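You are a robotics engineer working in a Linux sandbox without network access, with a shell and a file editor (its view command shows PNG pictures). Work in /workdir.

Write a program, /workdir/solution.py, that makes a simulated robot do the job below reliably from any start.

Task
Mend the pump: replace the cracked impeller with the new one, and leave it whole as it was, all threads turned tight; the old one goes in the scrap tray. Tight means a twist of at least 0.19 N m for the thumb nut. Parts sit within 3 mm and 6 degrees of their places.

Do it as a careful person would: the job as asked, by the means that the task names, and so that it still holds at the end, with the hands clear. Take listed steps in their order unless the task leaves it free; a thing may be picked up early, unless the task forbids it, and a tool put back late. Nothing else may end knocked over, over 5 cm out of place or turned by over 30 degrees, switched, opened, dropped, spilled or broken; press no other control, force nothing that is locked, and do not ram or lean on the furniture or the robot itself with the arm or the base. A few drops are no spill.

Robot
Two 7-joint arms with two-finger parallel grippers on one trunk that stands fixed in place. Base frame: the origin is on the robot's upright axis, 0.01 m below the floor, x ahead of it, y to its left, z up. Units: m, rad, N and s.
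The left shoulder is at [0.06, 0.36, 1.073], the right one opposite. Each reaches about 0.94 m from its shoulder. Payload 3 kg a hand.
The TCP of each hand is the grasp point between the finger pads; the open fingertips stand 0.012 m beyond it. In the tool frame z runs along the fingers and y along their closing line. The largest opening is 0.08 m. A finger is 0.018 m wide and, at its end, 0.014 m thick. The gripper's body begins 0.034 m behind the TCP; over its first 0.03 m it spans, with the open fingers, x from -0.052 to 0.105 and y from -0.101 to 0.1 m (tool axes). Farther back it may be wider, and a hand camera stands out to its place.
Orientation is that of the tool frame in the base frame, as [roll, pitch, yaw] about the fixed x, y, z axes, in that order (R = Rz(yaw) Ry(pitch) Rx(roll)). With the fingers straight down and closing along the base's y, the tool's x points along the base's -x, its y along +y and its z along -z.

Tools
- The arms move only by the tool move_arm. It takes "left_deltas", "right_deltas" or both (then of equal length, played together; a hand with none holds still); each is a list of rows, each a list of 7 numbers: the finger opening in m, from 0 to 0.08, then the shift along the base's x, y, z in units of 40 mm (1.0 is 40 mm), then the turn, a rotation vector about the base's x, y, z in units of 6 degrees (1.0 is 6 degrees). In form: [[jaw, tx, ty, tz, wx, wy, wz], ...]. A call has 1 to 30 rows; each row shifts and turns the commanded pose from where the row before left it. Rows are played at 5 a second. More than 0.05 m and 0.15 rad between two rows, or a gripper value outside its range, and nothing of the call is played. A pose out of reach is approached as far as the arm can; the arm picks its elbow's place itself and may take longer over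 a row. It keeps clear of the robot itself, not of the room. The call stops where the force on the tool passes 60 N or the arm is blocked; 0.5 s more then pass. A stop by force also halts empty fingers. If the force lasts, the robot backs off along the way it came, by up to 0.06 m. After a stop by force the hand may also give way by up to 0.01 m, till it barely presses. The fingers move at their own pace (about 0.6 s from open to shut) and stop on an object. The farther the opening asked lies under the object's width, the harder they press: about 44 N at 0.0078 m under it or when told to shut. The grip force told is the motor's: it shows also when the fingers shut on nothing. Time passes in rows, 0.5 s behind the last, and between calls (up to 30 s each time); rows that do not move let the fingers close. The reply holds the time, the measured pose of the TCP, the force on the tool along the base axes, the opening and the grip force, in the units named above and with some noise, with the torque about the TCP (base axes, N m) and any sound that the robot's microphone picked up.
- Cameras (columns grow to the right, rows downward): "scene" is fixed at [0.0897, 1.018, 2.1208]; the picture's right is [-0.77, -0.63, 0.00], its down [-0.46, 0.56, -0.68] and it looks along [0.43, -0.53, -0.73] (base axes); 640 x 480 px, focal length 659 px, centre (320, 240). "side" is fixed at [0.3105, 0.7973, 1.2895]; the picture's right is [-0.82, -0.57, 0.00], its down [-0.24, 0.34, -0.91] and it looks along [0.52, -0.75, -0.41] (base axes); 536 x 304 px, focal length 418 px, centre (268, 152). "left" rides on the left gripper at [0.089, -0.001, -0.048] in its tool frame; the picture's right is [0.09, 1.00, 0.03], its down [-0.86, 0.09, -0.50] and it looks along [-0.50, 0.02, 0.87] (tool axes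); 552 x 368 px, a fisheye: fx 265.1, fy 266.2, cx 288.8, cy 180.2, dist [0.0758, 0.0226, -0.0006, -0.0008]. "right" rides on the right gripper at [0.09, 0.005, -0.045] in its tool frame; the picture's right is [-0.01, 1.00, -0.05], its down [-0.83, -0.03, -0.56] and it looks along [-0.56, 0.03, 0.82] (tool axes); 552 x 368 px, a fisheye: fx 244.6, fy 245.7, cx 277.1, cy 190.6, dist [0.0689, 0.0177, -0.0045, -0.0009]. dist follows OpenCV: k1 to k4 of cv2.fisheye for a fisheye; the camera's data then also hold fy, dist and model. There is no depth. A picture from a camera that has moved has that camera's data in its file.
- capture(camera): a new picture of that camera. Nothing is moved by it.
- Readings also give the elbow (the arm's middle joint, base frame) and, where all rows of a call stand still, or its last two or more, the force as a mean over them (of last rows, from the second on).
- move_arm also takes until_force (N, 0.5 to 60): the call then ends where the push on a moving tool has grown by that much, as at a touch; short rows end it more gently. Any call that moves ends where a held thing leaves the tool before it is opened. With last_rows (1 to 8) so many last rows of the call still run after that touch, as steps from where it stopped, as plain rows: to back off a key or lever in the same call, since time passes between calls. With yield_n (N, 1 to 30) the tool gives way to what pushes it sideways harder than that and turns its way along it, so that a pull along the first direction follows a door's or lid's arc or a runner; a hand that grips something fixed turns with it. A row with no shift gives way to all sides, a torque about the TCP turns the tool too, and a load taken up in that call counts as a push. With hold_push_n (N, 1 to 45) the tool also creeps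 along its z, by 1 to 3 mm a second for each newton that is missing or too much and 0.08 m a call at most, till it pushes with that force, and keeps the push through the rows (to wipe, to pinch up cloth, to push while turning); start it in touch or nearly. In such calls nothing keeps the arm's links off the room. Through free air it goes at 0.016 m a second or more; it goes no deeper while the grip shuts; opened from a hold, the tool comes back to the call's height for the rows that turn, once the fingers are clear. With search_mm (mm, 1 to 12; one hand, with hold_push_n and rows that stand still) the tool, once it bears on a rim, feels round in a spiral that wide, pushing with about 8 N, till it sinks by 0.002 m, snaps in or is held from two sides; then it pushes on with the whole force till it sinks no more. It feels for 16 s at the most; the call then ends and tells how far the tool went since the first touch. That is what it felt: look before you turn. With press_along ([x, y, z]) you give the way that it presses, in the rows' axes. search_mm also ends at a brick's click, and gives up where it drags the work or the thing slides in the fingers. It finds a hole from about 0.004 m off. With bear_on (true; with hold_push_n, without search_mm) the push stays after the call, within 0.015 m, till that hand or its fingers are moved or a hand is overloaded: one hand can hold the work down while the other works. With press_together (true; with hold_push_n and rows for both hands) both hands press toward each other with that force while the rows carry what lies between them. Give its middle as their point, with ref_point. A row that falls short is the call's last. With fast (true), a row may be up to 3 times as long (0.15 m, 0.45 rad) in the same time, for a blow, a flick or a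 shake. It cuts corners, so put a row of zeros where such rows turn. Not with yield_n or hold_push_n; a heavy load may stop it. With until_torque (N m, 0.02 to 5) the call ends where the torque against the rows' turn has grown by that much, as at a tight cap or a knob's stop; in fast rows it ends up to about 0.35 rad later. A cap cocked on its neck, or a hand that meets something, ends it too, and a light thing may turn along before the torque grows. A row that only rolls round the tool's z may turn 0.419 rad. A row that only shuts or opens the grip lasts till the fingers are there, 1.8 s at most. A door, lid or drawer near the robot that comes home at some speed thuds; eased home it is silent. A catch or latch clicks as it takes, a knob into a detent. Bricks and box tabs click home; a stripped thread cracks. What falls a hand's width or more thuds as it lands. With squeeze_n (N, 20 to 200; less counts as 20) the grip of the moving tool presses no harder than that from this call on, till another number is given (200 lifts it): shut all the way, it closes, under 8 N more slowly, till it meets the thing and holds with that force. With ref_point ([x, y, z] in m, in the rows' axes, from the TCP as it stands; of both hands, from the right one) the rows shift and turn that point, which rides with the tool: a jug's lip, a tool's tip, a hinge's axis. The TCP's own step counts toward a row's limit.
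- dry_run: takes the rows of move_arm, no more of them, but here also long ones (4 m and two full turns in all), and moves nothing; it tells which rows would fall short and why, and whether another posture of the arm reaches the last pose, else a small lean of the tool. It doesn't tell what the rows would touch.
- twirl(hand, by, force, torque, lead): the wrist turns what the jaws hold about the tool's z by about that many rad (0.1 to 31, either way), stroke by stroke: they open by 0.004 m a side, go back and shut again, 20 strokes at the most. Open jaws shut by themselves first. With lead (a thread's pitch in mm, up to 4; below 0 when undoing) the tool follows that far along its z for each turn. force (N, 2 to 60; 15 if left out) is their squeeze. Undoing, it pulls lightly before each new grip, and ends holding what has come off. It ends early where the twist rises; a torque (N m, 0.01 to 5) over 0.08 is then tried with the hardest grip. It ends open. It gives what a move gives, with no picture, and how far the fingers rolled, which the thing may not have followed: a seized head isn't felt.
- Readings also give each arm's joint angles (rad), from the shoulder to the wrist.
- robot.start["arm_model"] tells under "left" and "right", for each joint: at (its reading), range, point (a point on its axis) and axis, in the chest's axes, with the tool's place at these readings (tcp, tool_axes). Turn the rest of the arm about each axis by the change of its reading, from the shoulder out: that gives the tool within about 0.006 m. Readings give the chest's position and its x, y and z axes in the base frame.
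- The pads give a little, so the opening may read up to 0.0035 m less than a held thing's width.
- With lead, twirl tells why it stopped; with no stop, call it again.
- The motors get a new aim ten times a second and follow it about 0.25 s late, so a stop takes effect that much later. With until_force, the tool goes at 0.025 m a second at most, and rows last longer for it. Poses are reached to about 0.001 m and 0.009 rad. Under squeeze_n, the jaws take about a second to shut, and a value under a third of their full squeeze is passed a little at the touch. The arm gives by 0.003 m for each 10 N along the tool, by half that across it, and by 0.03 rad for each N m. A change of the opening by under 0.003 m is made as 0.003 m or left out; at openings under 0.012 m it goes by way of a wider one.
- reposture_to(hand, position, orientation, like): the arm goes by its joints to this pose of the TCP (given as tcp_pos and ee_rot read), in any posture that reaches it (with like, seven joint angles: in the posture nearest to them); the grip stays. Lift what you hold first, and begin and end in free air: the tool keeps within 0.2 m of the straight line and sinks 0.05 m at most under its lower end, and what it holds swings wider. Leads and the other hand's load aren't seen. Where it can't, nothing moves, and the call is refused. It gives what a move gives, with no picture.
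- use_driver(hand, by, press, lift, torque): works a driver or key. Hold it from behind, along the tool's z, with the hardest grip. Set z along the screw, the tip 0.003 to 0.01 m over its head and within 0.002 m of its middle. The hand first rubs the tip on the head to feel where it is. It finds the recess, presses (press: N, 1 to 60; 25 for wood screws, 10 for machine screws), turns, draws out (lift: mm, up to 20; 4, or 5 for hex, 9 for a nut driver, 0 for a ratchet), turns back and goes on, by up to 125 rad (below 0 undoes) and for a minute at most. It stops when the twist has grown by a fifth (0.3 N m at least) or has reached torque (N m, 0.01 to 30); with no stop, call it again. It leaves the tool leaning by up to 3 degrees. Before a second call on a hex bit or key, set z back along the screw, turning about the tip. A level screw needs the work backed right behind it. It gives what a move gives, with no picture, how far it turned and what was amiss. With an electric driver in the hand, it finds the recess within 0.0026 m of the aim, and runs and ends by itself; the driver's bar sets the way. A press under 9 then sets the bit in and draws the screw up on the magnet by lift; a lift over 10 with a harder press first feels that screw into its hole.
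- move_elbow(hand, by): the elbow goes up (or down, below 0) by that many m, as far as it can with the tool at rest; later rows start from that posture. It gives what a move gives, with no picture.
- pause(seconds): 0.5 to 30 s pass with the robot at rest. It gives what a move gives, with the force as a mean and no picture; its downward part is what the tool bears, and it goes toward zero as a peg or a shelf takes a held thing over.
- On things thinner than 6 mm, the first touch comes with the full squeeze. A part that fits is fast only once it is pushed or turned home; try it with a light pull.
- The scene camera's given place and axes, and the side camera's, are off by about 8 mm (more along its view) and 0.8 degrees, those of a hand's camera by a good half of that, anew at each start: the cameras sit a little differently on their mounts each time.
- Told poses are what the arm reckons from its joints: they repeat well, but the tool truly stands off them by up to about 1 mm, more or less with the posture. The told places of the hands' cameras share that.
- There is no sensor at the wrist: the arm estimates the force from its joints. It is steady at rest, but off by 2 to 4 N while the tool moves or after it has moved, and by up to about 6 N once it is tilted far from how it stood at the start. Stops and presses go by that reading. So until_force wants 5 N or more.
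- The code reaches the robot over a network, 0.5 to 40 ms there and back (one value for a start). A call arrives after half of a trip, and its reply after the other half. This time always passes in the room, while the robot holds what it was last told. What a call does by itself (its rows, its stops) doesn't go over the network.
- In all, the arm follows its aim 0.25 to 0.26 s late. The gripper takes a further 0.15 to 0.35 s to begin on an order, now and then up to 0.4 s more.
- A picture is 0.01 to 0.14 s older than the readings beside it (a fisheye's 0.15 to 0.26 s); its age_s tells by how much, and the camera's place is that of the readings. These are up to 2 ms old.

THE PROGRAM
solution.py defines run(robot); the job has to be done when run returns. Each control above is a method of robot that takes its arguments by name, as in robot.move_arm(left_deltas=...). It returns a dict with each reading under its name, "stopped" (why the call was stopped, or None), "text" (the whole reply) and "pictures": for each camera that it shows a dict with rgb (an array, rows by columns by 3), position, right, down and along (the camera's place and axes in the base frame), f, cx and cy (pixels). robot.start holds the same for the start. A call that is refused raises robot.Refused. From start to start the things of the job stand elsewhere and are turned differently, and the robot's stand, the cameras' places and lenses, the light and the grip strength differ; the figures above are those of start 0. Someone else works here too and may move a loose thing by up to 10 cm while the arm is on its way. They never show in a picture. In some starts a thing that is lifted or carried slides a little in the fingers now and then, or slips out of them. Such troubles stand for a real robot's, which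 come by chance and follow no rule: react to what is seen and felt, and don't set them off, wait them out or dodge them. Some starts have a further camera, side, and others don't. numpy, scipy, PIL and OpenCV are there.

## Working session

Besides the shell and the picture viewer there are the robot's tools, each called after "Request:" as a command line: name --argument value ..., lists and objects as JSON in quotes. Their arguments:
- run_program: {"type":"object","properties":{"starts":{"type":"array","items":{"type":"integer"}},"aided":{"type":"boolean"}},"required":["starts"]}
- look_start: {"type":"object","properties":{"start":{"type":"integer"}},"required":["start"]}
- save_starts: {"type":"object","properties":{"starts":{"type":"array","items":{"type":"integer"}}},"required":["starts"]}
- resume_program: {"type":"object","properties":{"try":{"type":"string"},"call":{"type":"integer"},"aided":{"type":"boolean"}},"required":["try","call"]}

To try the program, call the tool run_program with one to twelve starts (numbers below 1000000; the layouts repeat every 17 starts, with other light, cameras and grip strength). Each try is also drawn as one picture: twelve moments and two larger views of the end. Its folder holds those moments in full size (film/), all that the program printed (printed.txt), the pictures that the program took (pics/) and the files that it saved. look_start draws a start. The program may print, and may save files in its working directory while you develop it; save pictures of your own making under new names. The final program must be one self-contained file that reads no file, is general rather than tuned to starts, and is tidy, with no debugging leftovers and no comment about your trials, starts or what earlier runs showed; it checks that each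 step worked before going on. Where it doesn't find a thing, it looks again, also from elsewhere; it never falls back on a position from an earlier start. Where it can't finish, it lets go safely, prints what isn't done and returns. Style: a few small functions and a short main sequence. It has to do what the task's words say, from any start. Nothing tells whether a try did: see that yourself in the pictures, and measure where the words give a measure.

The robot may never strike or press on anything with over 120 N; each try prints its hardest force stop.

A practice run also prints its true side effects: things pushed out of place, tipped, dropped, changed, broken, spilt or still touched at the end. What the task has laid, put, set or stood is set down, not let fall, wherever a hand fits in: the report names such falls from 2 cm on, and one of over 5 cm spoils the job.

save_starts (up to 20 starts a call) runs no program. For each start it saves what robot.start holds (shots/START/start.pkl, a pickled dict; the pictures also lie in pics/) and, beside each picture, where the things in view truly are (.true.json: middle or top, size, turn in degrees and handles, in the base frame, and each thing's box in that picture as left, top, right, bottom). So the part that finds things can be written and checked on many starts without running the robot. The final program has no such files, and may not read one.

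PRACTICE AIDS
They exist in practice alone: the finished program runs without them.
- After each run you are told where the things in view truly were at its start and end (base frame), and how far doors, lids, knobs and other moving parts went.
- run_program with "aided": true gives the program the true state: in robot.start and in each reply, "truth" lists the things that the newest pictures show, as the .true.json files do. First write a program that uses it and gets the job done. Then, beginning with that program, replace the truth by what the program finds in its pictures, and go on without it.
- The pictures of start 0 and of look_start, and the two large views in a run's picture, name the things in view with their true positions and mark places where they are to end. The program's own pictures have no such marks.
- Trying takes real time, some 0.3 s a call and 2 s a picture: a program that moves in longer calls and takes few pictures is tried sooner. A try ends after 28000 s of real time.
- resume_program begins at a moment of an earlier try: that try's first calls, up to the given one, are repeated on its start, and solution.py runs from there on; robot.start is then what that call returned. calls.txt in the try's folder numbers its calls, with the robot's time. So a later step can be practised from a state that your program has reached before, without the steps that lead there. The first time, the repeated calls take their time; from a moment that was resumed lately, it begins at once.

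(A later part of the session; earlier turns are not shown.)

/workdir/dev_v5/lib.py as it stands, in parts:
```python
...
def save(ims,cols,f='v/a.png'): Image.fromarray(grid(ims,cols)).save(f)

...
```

View /workdir/v/ends034.png

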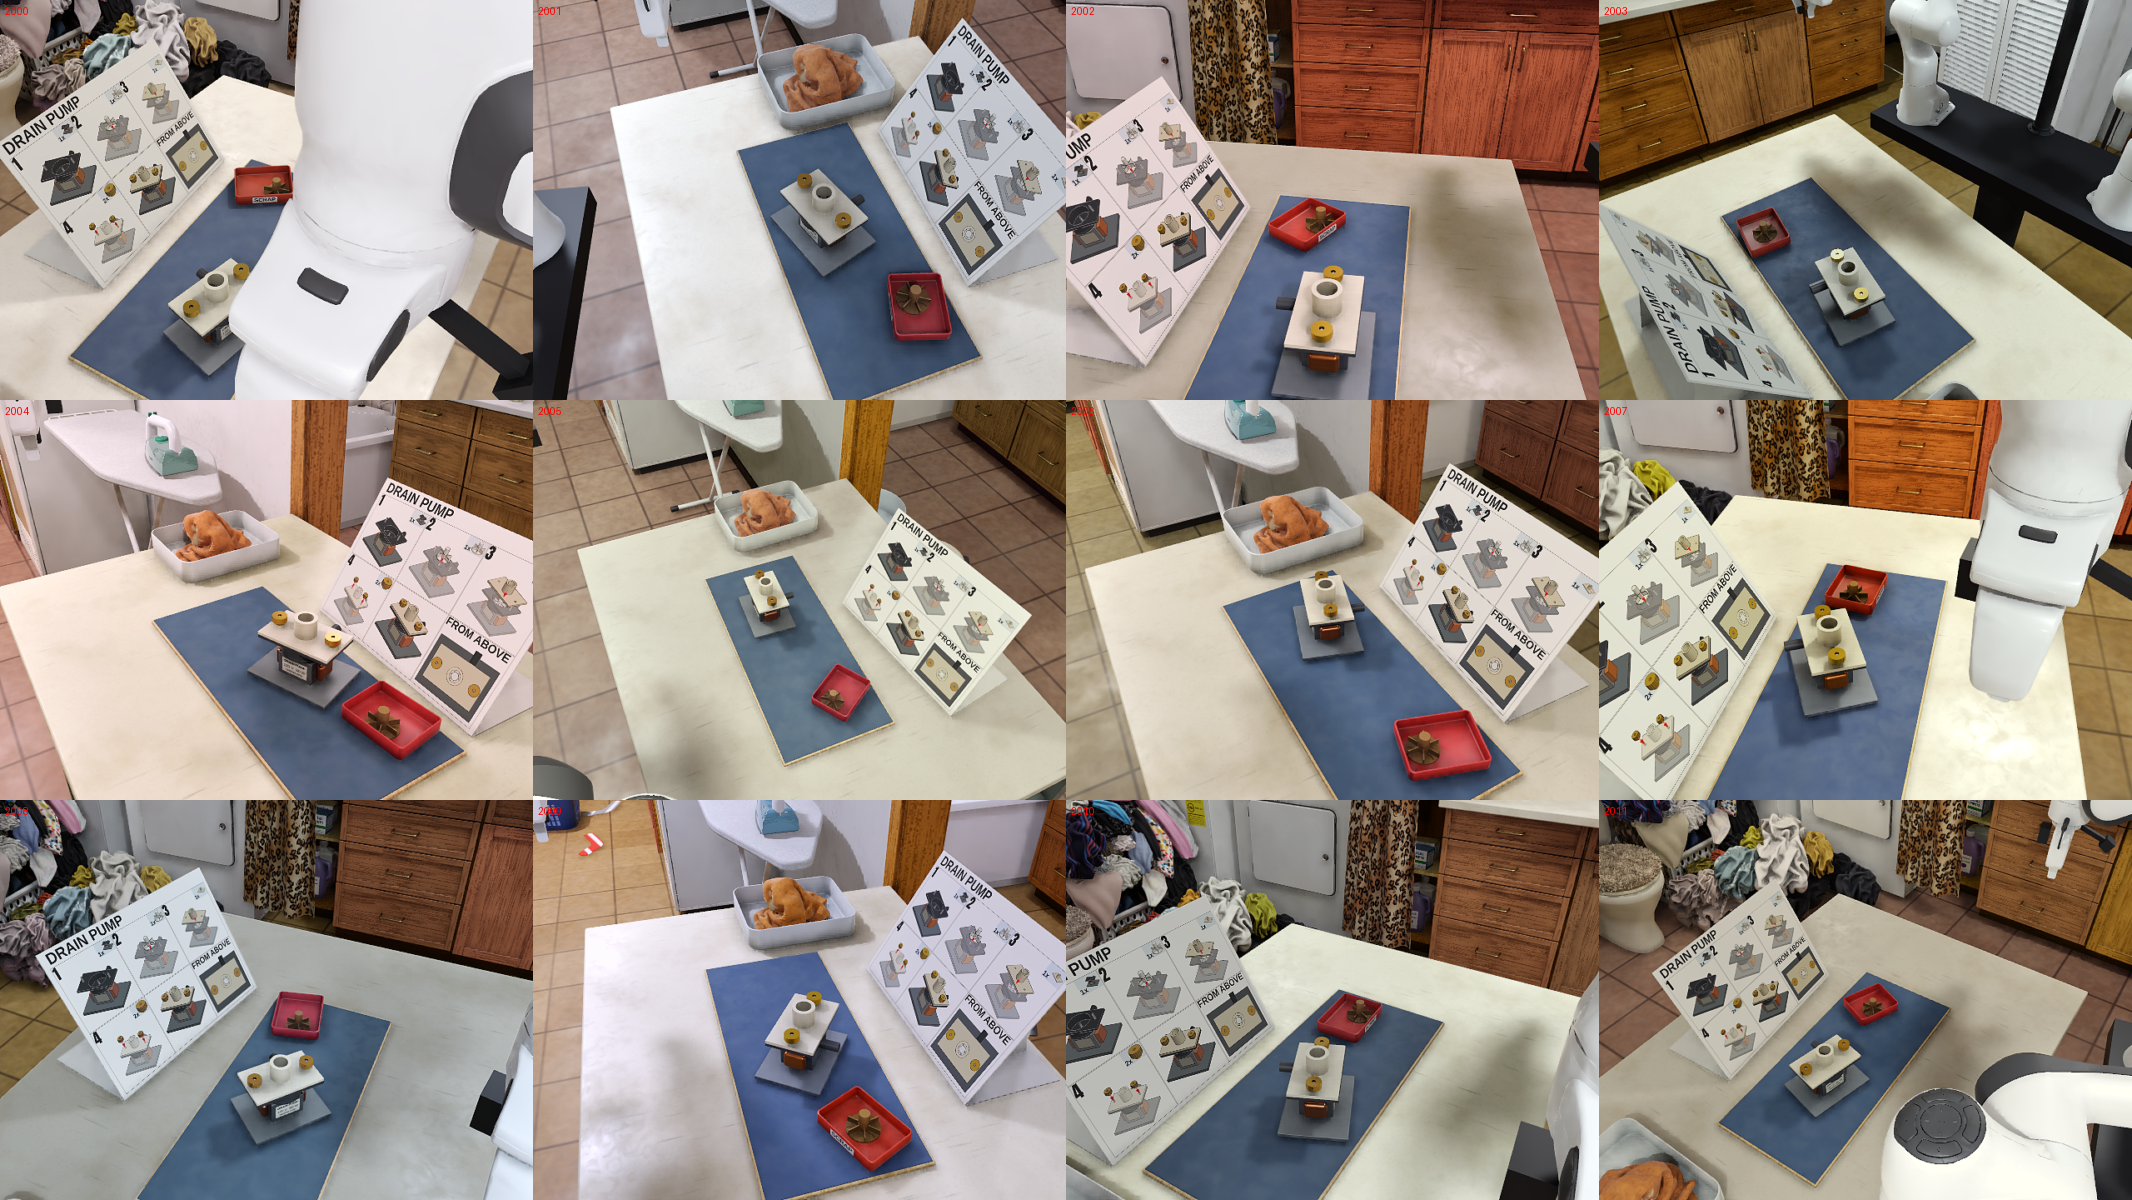

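Request:
run_program --starts '[2012,2013,2014,2015,2016,2017,2018,2019,2020,2021,2022,2023]'

```text
start 2012: the program ran to its end; ended at 804 s after 444 calls; force stops 0; side effects: none; picture: runs/035_start2012/film.png
truly, at the start (base frame, m): drain pump middle [0.778, 0.219, 0.802], turned -114.0 degrees; new impeller middle [0.773, 0.007, 0.77], turned -2.0 degrees; pump cover middle [0.772, 0.221, 0.851], turned -114.0 degrees; thumb nut middle [0.795, 0.271, 0.846], turned -114.0 degrees; thumb nut middle [0.75, 0.171, 0.846], turned -114.0 degrees; scrap tray top [0.884, 0.029, 0.756], turned 85.0 degrees
truly, at the end (base frame, m): drain pump middle [0.779, 0.217, 0.802], turned -115.0 degrees; new impeller middle [0.774, 0.22, 0.829], turned 35.0 degrees; pump cover middle [0.774, 0.22, 0.851], turned -114.0 degrees; thumb nut middle [0.796, 0.27, 0.846], turned 45.0 degrees; thumb nut middle [0.751, 0.17, 0.846], turned 43.0 degrees; cracked impeller middle [0.877, 0.027, 0.774], turned -92.0 degrees; scrap tray top [0.885, 0.028, 0.756], turned 85.0 degrees
The left nut is tight at 0.43 N m.
The right nut is tight at 0.38 N m.
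The pump is mended.

start 2013: the program ran to its end; ended at 1019 s after 677 calls; force stops 0; side effects: none; picture: runs/035_start2013/film.png
truly, at the start (base frame, m): drain pump middle [0.794, 0.323, 0.802], turned -101.0 degrees; new impeller middle [0.653, 0.006, 0.76], turned -162.0 degrees; pump cover middle [0.788, 0.324, 0.853], turned -101.0 degrees; thumb nut middle [0.799, 0.38, 0.848], turned -101.0 degrees; thumb nut middle [0.778, 0.268, 0.848], turned -101.0 degrees; cracked impeller middle [0.788, 0.324, 0.831], turned -101.0 degrees; scrap tray top [0.831, 0.13, 0.756], turned 15.0 degrees
truly, at the end (base frame, m): drain pump middle [0.795, 0.32, 0.802], turned -102.0 degrees; new impeller middle [0.79, 0.322, 0.831], turned -140.0 degrees; pump cover middle [0.79, 0.321, 0.853], turned -102.0 degrees; thumb nut middle [0.801, 0.377, 0.848], turned -153.0 degrees; thumb nut middle [0.778, 0.266, 0.848], turned -169.0 degrees; cracked impeller middle [0.815, 0.132, 0.774], turned -105.0 degrees; scrap tray top [0.834, 0.129, 0.756], turned 15.0 degrees
The left nut is tight at 0.28 N m.
The right nut is tight at 0.42 N m.
The pump is mended.

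start 2014: the program ran to its end; ended at 1119 s after 760 calls; force stops 0; side effects: none; picture: runs/035_start2014/film.png
truly, at the start (base frame, m): drain pump middle [0.787, -0.102, 0.844], turned -65.0 degrees; new impeller middle [0.692, -0.247, 0.812], turned -80.0 degrees; pump cover middle [0.782, -0.105, 0.893], turned -65.0 degrees; thumb nut middle [0.759, -0.055, 0.888], turned -65.0 degrees; thumb nut middle [0.805, -0.155, 0.888], turned -65.0 degrees; scrap tray top [0.812, -0.29, 0.797], turned 50.0 degrees; scrap tray middle [0.812, -0.29, 0.805], turned 50.0 degrees; blue work board middle [0.795, -0.08, 0.789], turned -99.0 degrees
truly, at the end (base frame, m): drain pump middle [0.79, -0.102, 0.844], turned -65.0 degrees; new impeller middle [0.785, -0.104, 0.871], turned -71.0 degrees; pump cover middle [0.784, -0.105, 0.893], turned -65.0 degrees; thumb nut middle [0.761, -0.055, 0.888], turned -3.0 degrees; thumb nut middle [0.808, -0.155, 0.888], turned -8.0 degrees; cracked impeller middle [0.814, -0.29, 0.816], turned -100.0 degrees; scrap tray top [0.815, -0.289, 0.797], turned 50.0 degrees
The left nut is tight at 0.45 N m.
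The right nut is tight at 0.34 N m.
The pump is mended.

start 2015: the program ran to its end; ended at 875 s after 470 calls; force stops 0; side effects: none; picture: runs/035_start2015/film.png
truly, at the start (base frame, m): drain pump middle [0.768, -0.013, 0.851], turned -73.0 degrees; new impeller middle [0.656, -0.246, 0.818], turned -167.0 degrees; pump cover middle [0.763, -0.015, 0.902], turned -73.0 degrees; thumb nut middle [0.748, 0.036, 0.897], turned -73.0 degrees; thumb nut middle [0.778, -0.065, 0.897], turned -73.0 degrees; scrap tray top [0.807, -0.249, 0.803], turned -102.0 degrees; blue work board middle [0.772, -0.062, 0.794], turned -99.0 degrees; scrap tray middle [0.807, -0.249, 0.811], turned -102.0 degrees
truly, at the end (base frame, m): drain pump middle [0.768, -0.013, 0.851], turned -73.0 degrees; new impeller middle [0.762, -0.014, 0.879], turned 165.0 degrees; pump cover middle [0.763, -0.014, 0.902], turned -73.0 degrees; thumb nut middle [0.747, 0.036, 0.897], turned 90.0 degrees; thumb nut middle [0.778, -0.065, 0.897], turned 96.0 degrees; cracked impeller middle [0.808, -0.249, 0.822], turned -87.0 degrees; scrap tray top [0.808, -0.248, 0.803], turned -102.0 degrees
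The left nut is tight at 0.40 N m.
The right nut is tight at 0.44 N m.
The pump is mended.

start 2016: the program ran to its end; ended at 981 s after 561 calls; force stops 0; side effects: none; picture: runs/035_start2016/film.png
truly, at the start (base frame, m): drain pump middle [0.809, -0.068, 0.786], turned -60.0 degrees; new impeller middle [0.74, -0.265, 0.756], turned 158.0 degrees; pump cover middle [0.804, -0.071, 0.835], turned -60.0 degrees; thumb nut middle [0.78, -0.028, 0.83], turned -60.0 degrees; thumb nut middle [0.829, -0.114, 0.83], turned -60.0 degrees; scrap tray top [0.94, -0.296, 0.742], turned -157.0 degrees; blue work board middle [0.823, -0.142, 0.733], turned -76.0 degrees; scrap tray middle [0.94, -0.296, 0.75], turned -157.0 degrees
truly, at the end (base frame, m): drain pump middle [0.809, -0.067, 0.786], turned -61.0 degrees; new impeller middle [0.804, -0.07, 0.814], turned 158.0 degrees; pump cover middle [0.805, -0.07, 0.835], turned -60.0 degrees; thumb nut middle [0.78, -0.027, 0.83], turned -129.0 degrees; thumb nut middle [0.829, -0.113, 0.83], turned -118.0 degrees; cracked impeller middle [0.921, -0.305, 0.759], turned -82.0 degrees; scrap tray top [0.943, -0.296, 0.742], turned -157.0 degrees
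The left nut is tight at 0.40 N m.
The right nut is tight at 0.41 N m.
The pump is mended.

start 2017: the program ran to its end; ended at 923 s after 537 calls; force stops 0; side effects: none; picture: runs/035_start2017/film.png
truly, at the start (base frame, m): drain pump middle [0.735, 0.276, 0.78], turned -98.0 degrees; new impeller middle [0.736, 0.052, 0.749], turned -40.0 degrees; pump cover middle [0.73, 0.277, 0.829], turned -98.0 degrees; thumb nut middle [0.737, 0.327, 0.824], turned -98.0 degrees; thumb nut middle [0.723, 0.227, 0.824], turned -98.0 degrees; scrap tray top [0.87, -0.044, 0.735], turned -141.0 degrees; blue work board middle [0.792, 0.157, 0.726], turned -84.0 degrees; scrap tray middle [0.87, -0.044, 0.744], turned -141.0 degrees
truly, at the end (base frame, m): drain pump middle [0.737, 0.275, 0.78], turned -98.0 degrees; new impeller middle [0.732, 0.276, 0.808], turned -18.0 degrees; pump cover middle [0.732, 0.276, 0.829], turned -98.0 degrees; thumb nut middle [0.739, 0.326, 0.824], turned -145.0 degrees; thumb nut middle [0.725, 0.226, 0.824], turned -167.0 degrees; cracked impeller middle [0.844, -0.051, 0.753], turned -114.0 degrees; scrap tray top [0.871, -0.045, 0.735], turned -141.0 degrees
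Trouble: the new impeller seems to have moved.
The left nut is tight at 0.41 N m.
The right nut is tight at 0.55 N m.
The pump is mended.

start 2018: the program ran to its end; ended at 1133 s after 748 calls; force stops 0; side effects: none; picture: runs/035_start2018/film.png
truly, at the start (base frame, m): drain pump middle [0.668, 0.273, 0.862], turned -59.0 degrees; new impeller middle [0.587, 0.038, 0.825], turned 133.0 degrees; pump cover middle [0.662, 0.27, 0.913], turned -59.0 degrees; thumb nut middle [0.633, 0.319, 0.908], turned -59.0 degrees; thumb nut middle [0.692, 0.222, 0.908], turned -59.0 degrees; scrap tray top [0.809, 0.085, 0.815], turned -95.0 degrees
truly, at the end (base frame, m): drain pump middle [0.669, 0.269, 0.862], turned -59.0 degrees; new impeller middle [0.665, 0.266, 0.89], turned -159.0 degrees; pump cover middle [0.665, 0.265, 0.913], turned -59.0 degrees; thumb nut middle [0.635, 0.314, 0.908], turned 16.0 degrees; thumb nut middle [0.694, 0.217, 0.908], turned 26.0 degrees; cracked impeller middle [0.807, 0.103, 0.833], turned -80.0 degrees; scrap tray top [0.811, 0.084, 0.815], turned -95.0 degrees
The left nut is tight at 0.39 N m.
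The right nut is tight at 0.43 N m.
The pump is mended.

start 2019: the program ran to its end; ended at 869 s after 482 calls; force stops 0; side effects: none; picture: runs/035_start2019/film.png
truly, at the start (base frame, m): drain pump middle [0.809, 0.178, 0.785], turned -100.0 degrees; new impeller middle [0.678, -0.023, 0.753], turned 137.0 degrees; pump cover middle [0.803, 0.179, 0.835], turned -100.0 degrees; thumb nut middle [0.813, 0.233, 0.83], turned -100.0 degrees; thumb nut middle [0.794, 0.125, 0.83], turned -100.0 degrees; scrap tray top [0.838, -0.126, 0.739], turned -128.0 degrees; scrap tray middle [0.838, -0.126, 0.748], turned -128.0 degrees
truly, at the end (base frame, m): drain pump middle [0.81, 0.177, 0.785], turned -100.0 degrees; new impeller middle [0.805, 0.178, 0.813], turned 156.0 degrees; pump cover middle [0.805, 0.177, 0.835], turned -100.0 degrees; thumb nut middle [0.815, 0.232, 0.83], turned -11.0 degrees; thumb nut middle [0.795, 0.124, 0.83], turned -12.0 degrees; cracked impeller middle [0.814, -0.135, 0.757], turned -130.0 degrees; scrap tray top [0.84, -0.127, 0.739], turned -129.0 degrees
The left nut is tight at 0.46 N m.
The right nut is tight at 0.41 N m.
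The pump is mended.

start 2020: the program ran to its end; ended at 1121 s after 649 calls; force stops 0; side effects: none; picture: runs/035_start2020/film.png
truly, at the start (base frame, m): drain pump middle [0.811, 0.096, 0.856], turned -107.0 degrees; new impeller middle [0.76, -0.068, 0.825], turned 68.0 degrees; pump cover middle [0.806, 0.098, 0.905], turned -107.0 degrees; thumb nut middle [0.821, 0.149, 0.9], turned -107.0 degrees; thumb nut middle [0.79, 0.047, 0.9], turned -107.0 degrees; scrap tray top [0.817, -0.188, 0.811], turned -105.0 degrees; scrap tray middle [0.817, -0.188, 0.82], turned -105.0 degrees
truly, at the end (base frame, m): drain pump middle [0.808, 0.097, 0.856], turned -107.0 degrees; new impeller middle [0.802, 0.098, 0.883], turned 36.0 degrees; pump cover middle [0.803, 0.098, 0.905], turned -106.0 degrees; thumb nut middle [0.818, 0.15, 0.9], turned 56.0 degrees; thumb nut middle [0.787, 0.048, 0.9], turned 28.0 degrees; cracked impeller middle [0.818, -0.188, 0.829], turned -166.0 degrees; scrap tray top [0.818, -0.188, 0.811], turned -105.0 degrees
The left nut is tight at 0.45 N m.
The right nut is tight at 0.44 N m.
The pump is mended.

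start 2021: the program ran to its end; ended at 981 s after 548 calls; force stops 0; side effects: none; picture: runs/035_start2021/film.png
truly, at the start (base frame, m): drain pump middle [0.796, 0.253, 0.833], turned -56.0 degrees; new impeller middle [0.686, 0.119, 0.802], turned -41.0 degrees; pump cover middle [0.791, 0.25, 0.883], turned -56.0 degrees; thumb nut middle [0.761, 0.294, 0.877], turned -56.0 degrees; thumb nut middle [0.821, 0.206, 0.877], turned -56.0 degrees; scrap tray top [0.872, 0.092, 0.788], turned 111.0 degrees; scrap tray middle [0.872, 0.092, 0.797], turned 111.0 degrees
truly, at the end (base frame, m): drain pump middle [0.798, 0.254, 0.833], turned -54.0 degrees; new impeller middle [0.794, 0.252, 0.861], turned -24.0 degrees; pump cover middle [0.794, 0.252, 0.883], turned -54.0 degrees; thumb nut middle [0.762, 0.294, 0.877], turned -10.0 degrees; thumb nut middle [0.825, 0.208, 0.877], turned -19.0 degrees; cracked impeller middle [0.857, 0.085, 0.806], turned -69.0 degrees; scrap tray top [0.874, 0.092, 0.788], turned 111.0 degrees
Trouble: the right nut slipped out of the fingers.
The left nut is tight at 0.41 N m.
Trouble: the pump isn't where it was.
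The right nut is tight at 0.43 N m.
The pump is mended.

start 2022: the program ran to its end; ended at 1152 s after 703 calls; force stops 0; side effects: none; picture: runs/035_start2022/film.png
truly, at the start (base frame, m): drain pump middle [0.855, 0.247, 0.766], turned -98.0 degrees; new impeller middle [0.722, 0.124, 0.734], turned 91.0 degrees; pump cover middle [0.85, 0.247, 0.817], turned -98.0 degrees; thumb nut middle [0.857, 0.297, 0.812], turned -98.0 degrees; thumb nut middle [0.843, 0.198, 0.812], turned -98.0 degrees; scrap tray top [0.886, -0.064, 0.72], turned -152.0 degrees
truly, at the end (base frame, m): drain pump middle [0.851, 0.247, 0.766], turned -98.0 degrees; new impeller middle [0.846, 0.248, 0.795], turned 71.0 degrees; pump cover middle [0.846, 0.247, 0.817], turned -98.0 degrees; thumb nut middle [0.853, 0.297, 0.812], turned -145.0 degrees; thumb nut middle [0.838, 0.198, 0.812], turned -141.0 degrees; cracked impeller middle [0.861, -0.075, 0.738], turned -160.0 degrees; scrap tray top [0.89, -0.066, 0.72], turned -152.0 degrees
The left nut is tight at 0.54 N m.
The right nut is tight at 0.49 N m.
The pump is mended.

start 2023: the program ran to its end; ended at 1122 s after 739 calls; force stops 0; side effects: none; picture: runs/035_start2023/film.png
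truly, at the start (base frame, m): drain pump middle [0.82, 0.305, 0.81], turned -104.0 degrees; new impeller middle [0.767, 0.036, 0.779], turned -75.0 degrees; pump cover middle [0.815, 0.306, 0.859], turned -104.0 degrees; thumb nut middle [0.828, 0.357, 0.854], turned -104.0 degrees; thumb nut middle [0.802, 0.256, 0.854], turned -104.0 degrees; scrap tray top [0.869, -0.025, 0.765], turned 166.0 degrees
truly, at the end (base frame, m): drain pump middle [0.822, 0.305, 0.81], turned -103.0 degrees; new impeller middle [0.817, 0.306, 0.837], turned -59.0 degrees; pump cover middle [0.816, 0.306, 0.859], turned -103.0 degrees; thumb nut middle [0.829, 0.357, 0.854], turned -58.0 degrees; thumb nut middle [0.805, 0.256, 0.854], turned -84.0 degrees; cracked impeller middle [0.838, -0.014, 0.782], turned -118.0 degrees; scrap tray top [0.87, -0.026, 0.765], turned 166.0 degrees
The left nut is tight at 0.39 N m.
The right nut is tight at 0.39 N m.
The pump is mended.
```

```bash
cd /workdir; cmp solution.py runs/035_start2023/solution.py && cmp solution.py solution_v5.py && echo same; grep -H "Trouble\|Not done" runs/03[45]_start*/printed.txt; cat runs/03[45]_start*/printed.txt | grep -o "tight at [0-9.]*" | awk '{print $3}' | sort -n | sed -n '1p;$p;$='; grep -n "#" solution.py | grep -v "# -----"; python - <<'EOF'
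from PIL import Image, ImageDraw
import glob
ds=sorted(glob.glob('/workdir/runs/035_start*'))
W,H=533,400
out=Image.new('RGB',(W*4,H*3))
for i,d in enumerate(ds):
    im=Image.open(sorted(glob.glob(d+'/film/*.png'))[-1]).convert('RGB').crop((53,0,586,400))
    ImageDraw.Draw(im).text((5,5),d[-4:],fill=(255,0,0))
    out.paste(im,((i%4)*W,(i//4)*H))
out.save('/workdir/v/ends035.png')
EOF
```

```text
same
runs/034_start2000/printed.txt:Trouble: the right nut seems to have moved.
runs/034_start2000/printed.txt:Trouble: the right nut slipped out of the fingers.
runs/034_start2004/printed.txt:Trouble: the cover slipped out of the fingers.
runs/034_start2005/printed.txt:Trouble: the cracked impeller seems to have moved.
runs/034_start2005/printed.txt:Trouble: the left nut slipped out of the fingers.
runs/034_start2009/printed.txt:Trouble: the right nut isn't between the fingers.
runs/035_start2017/printed.txt:Trouble: the new impeller seems to have moved.
runs/035_start2021/printed.txt:Trouble: the right nut slipped out of the fingers.
runs/035_start2021/printed.txt:Trouble: the pump isn't where it was.
0.28
0.57
48
144:# Proportions of the things; their real size is measured. The housing's origin is the middle of its flange.
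162:# Hue (middle and spread in degrees), then the ranges of saturation and of brightness beside the table's.
319:    if solid.colour in ("brass", "brown"):  # wide stretches of these are wood
1077:SWING = 0.82  # either way; farther, the fingers would meet the cover's tube
1080:PRESS = 0.008  # aiming so much too low presses the loose pump down, so that it doesn't turn with a nut
1302:# Each step looks first. It tells that its goal is met, or else does one thing toward it.
```

View /workdir/v/ends035.png

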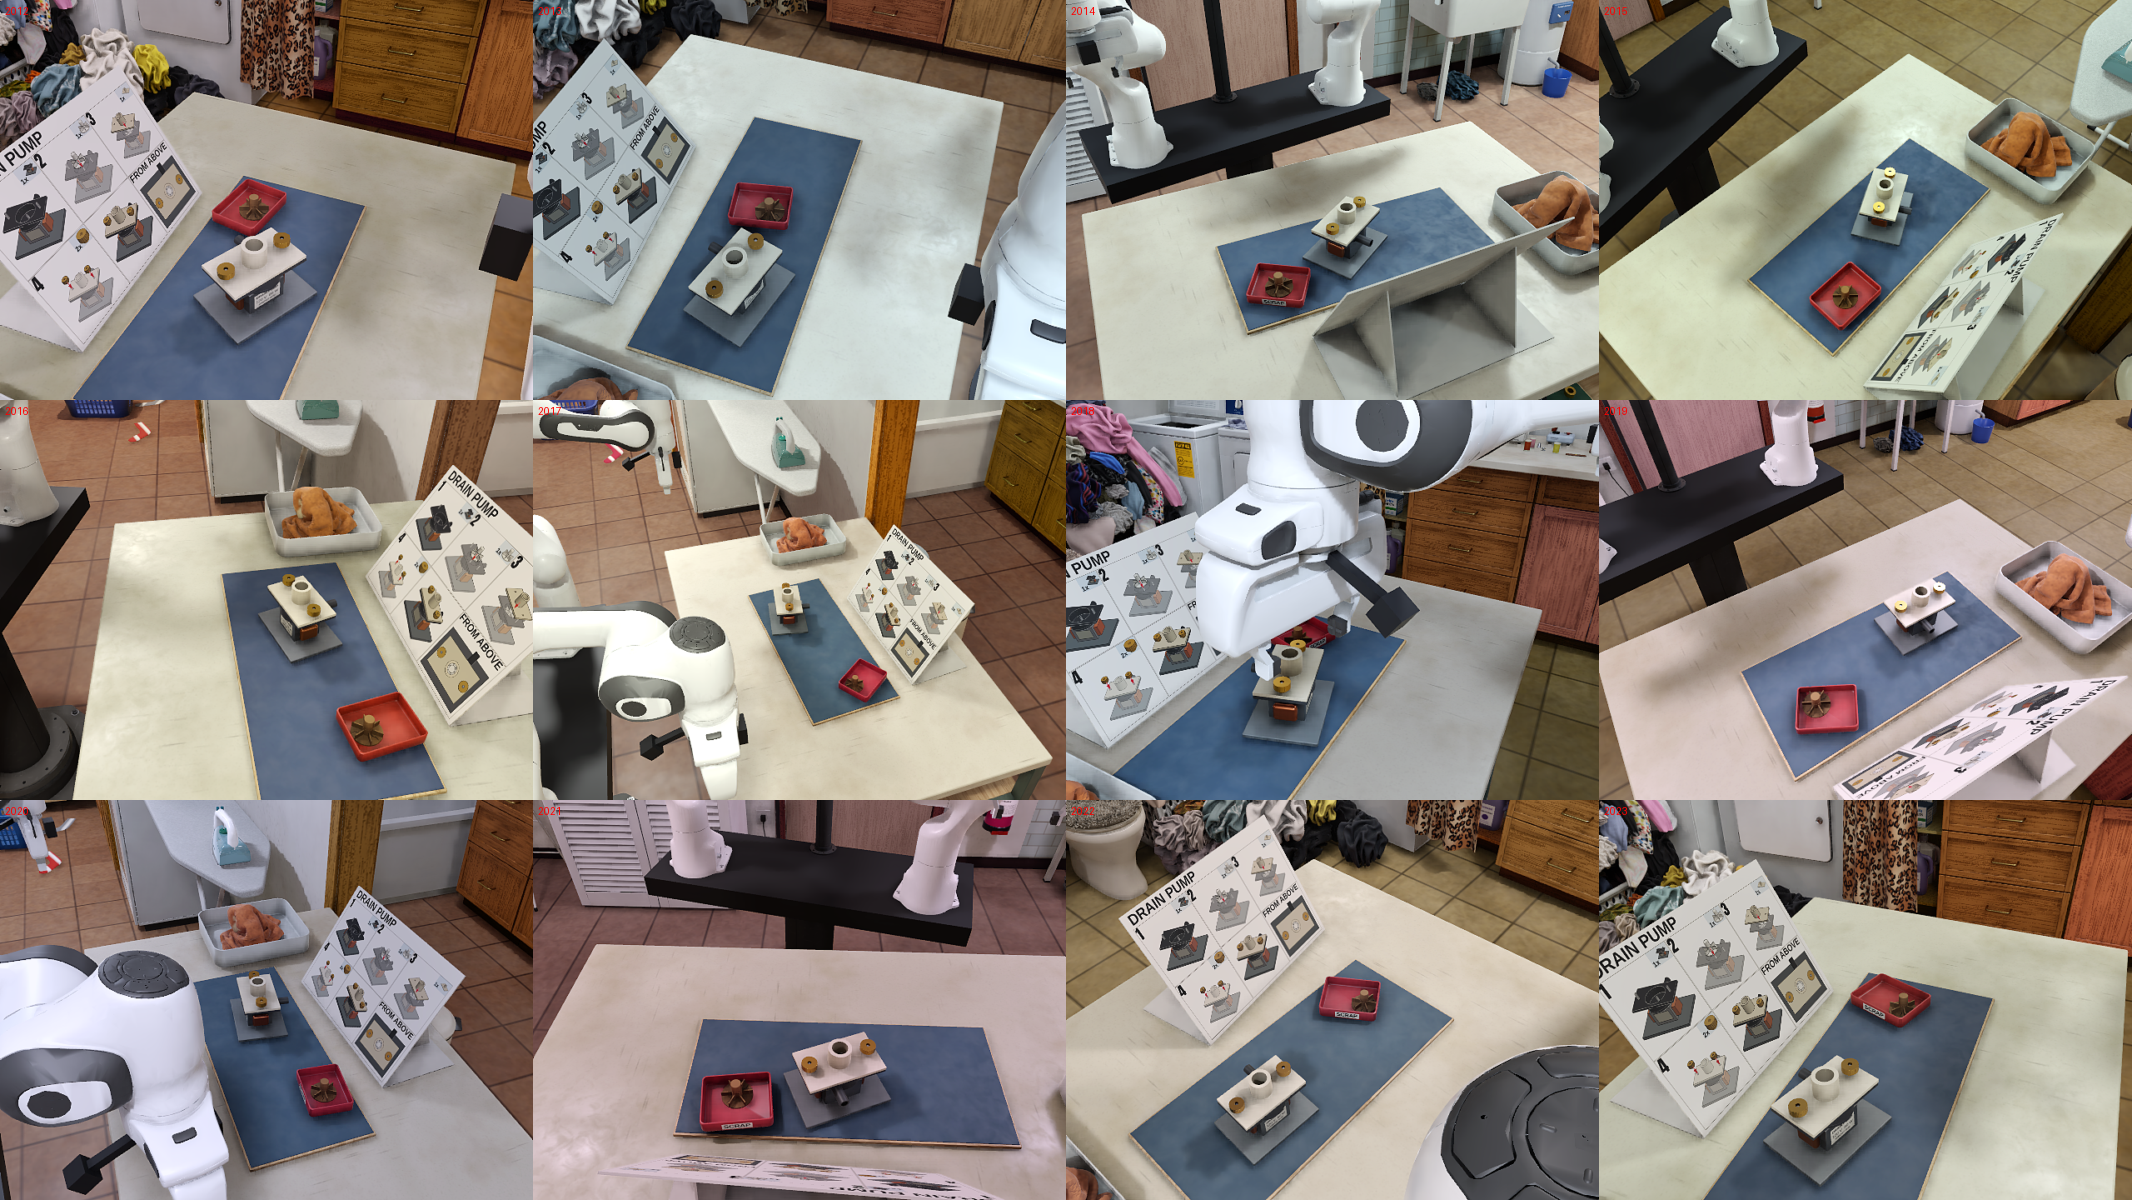

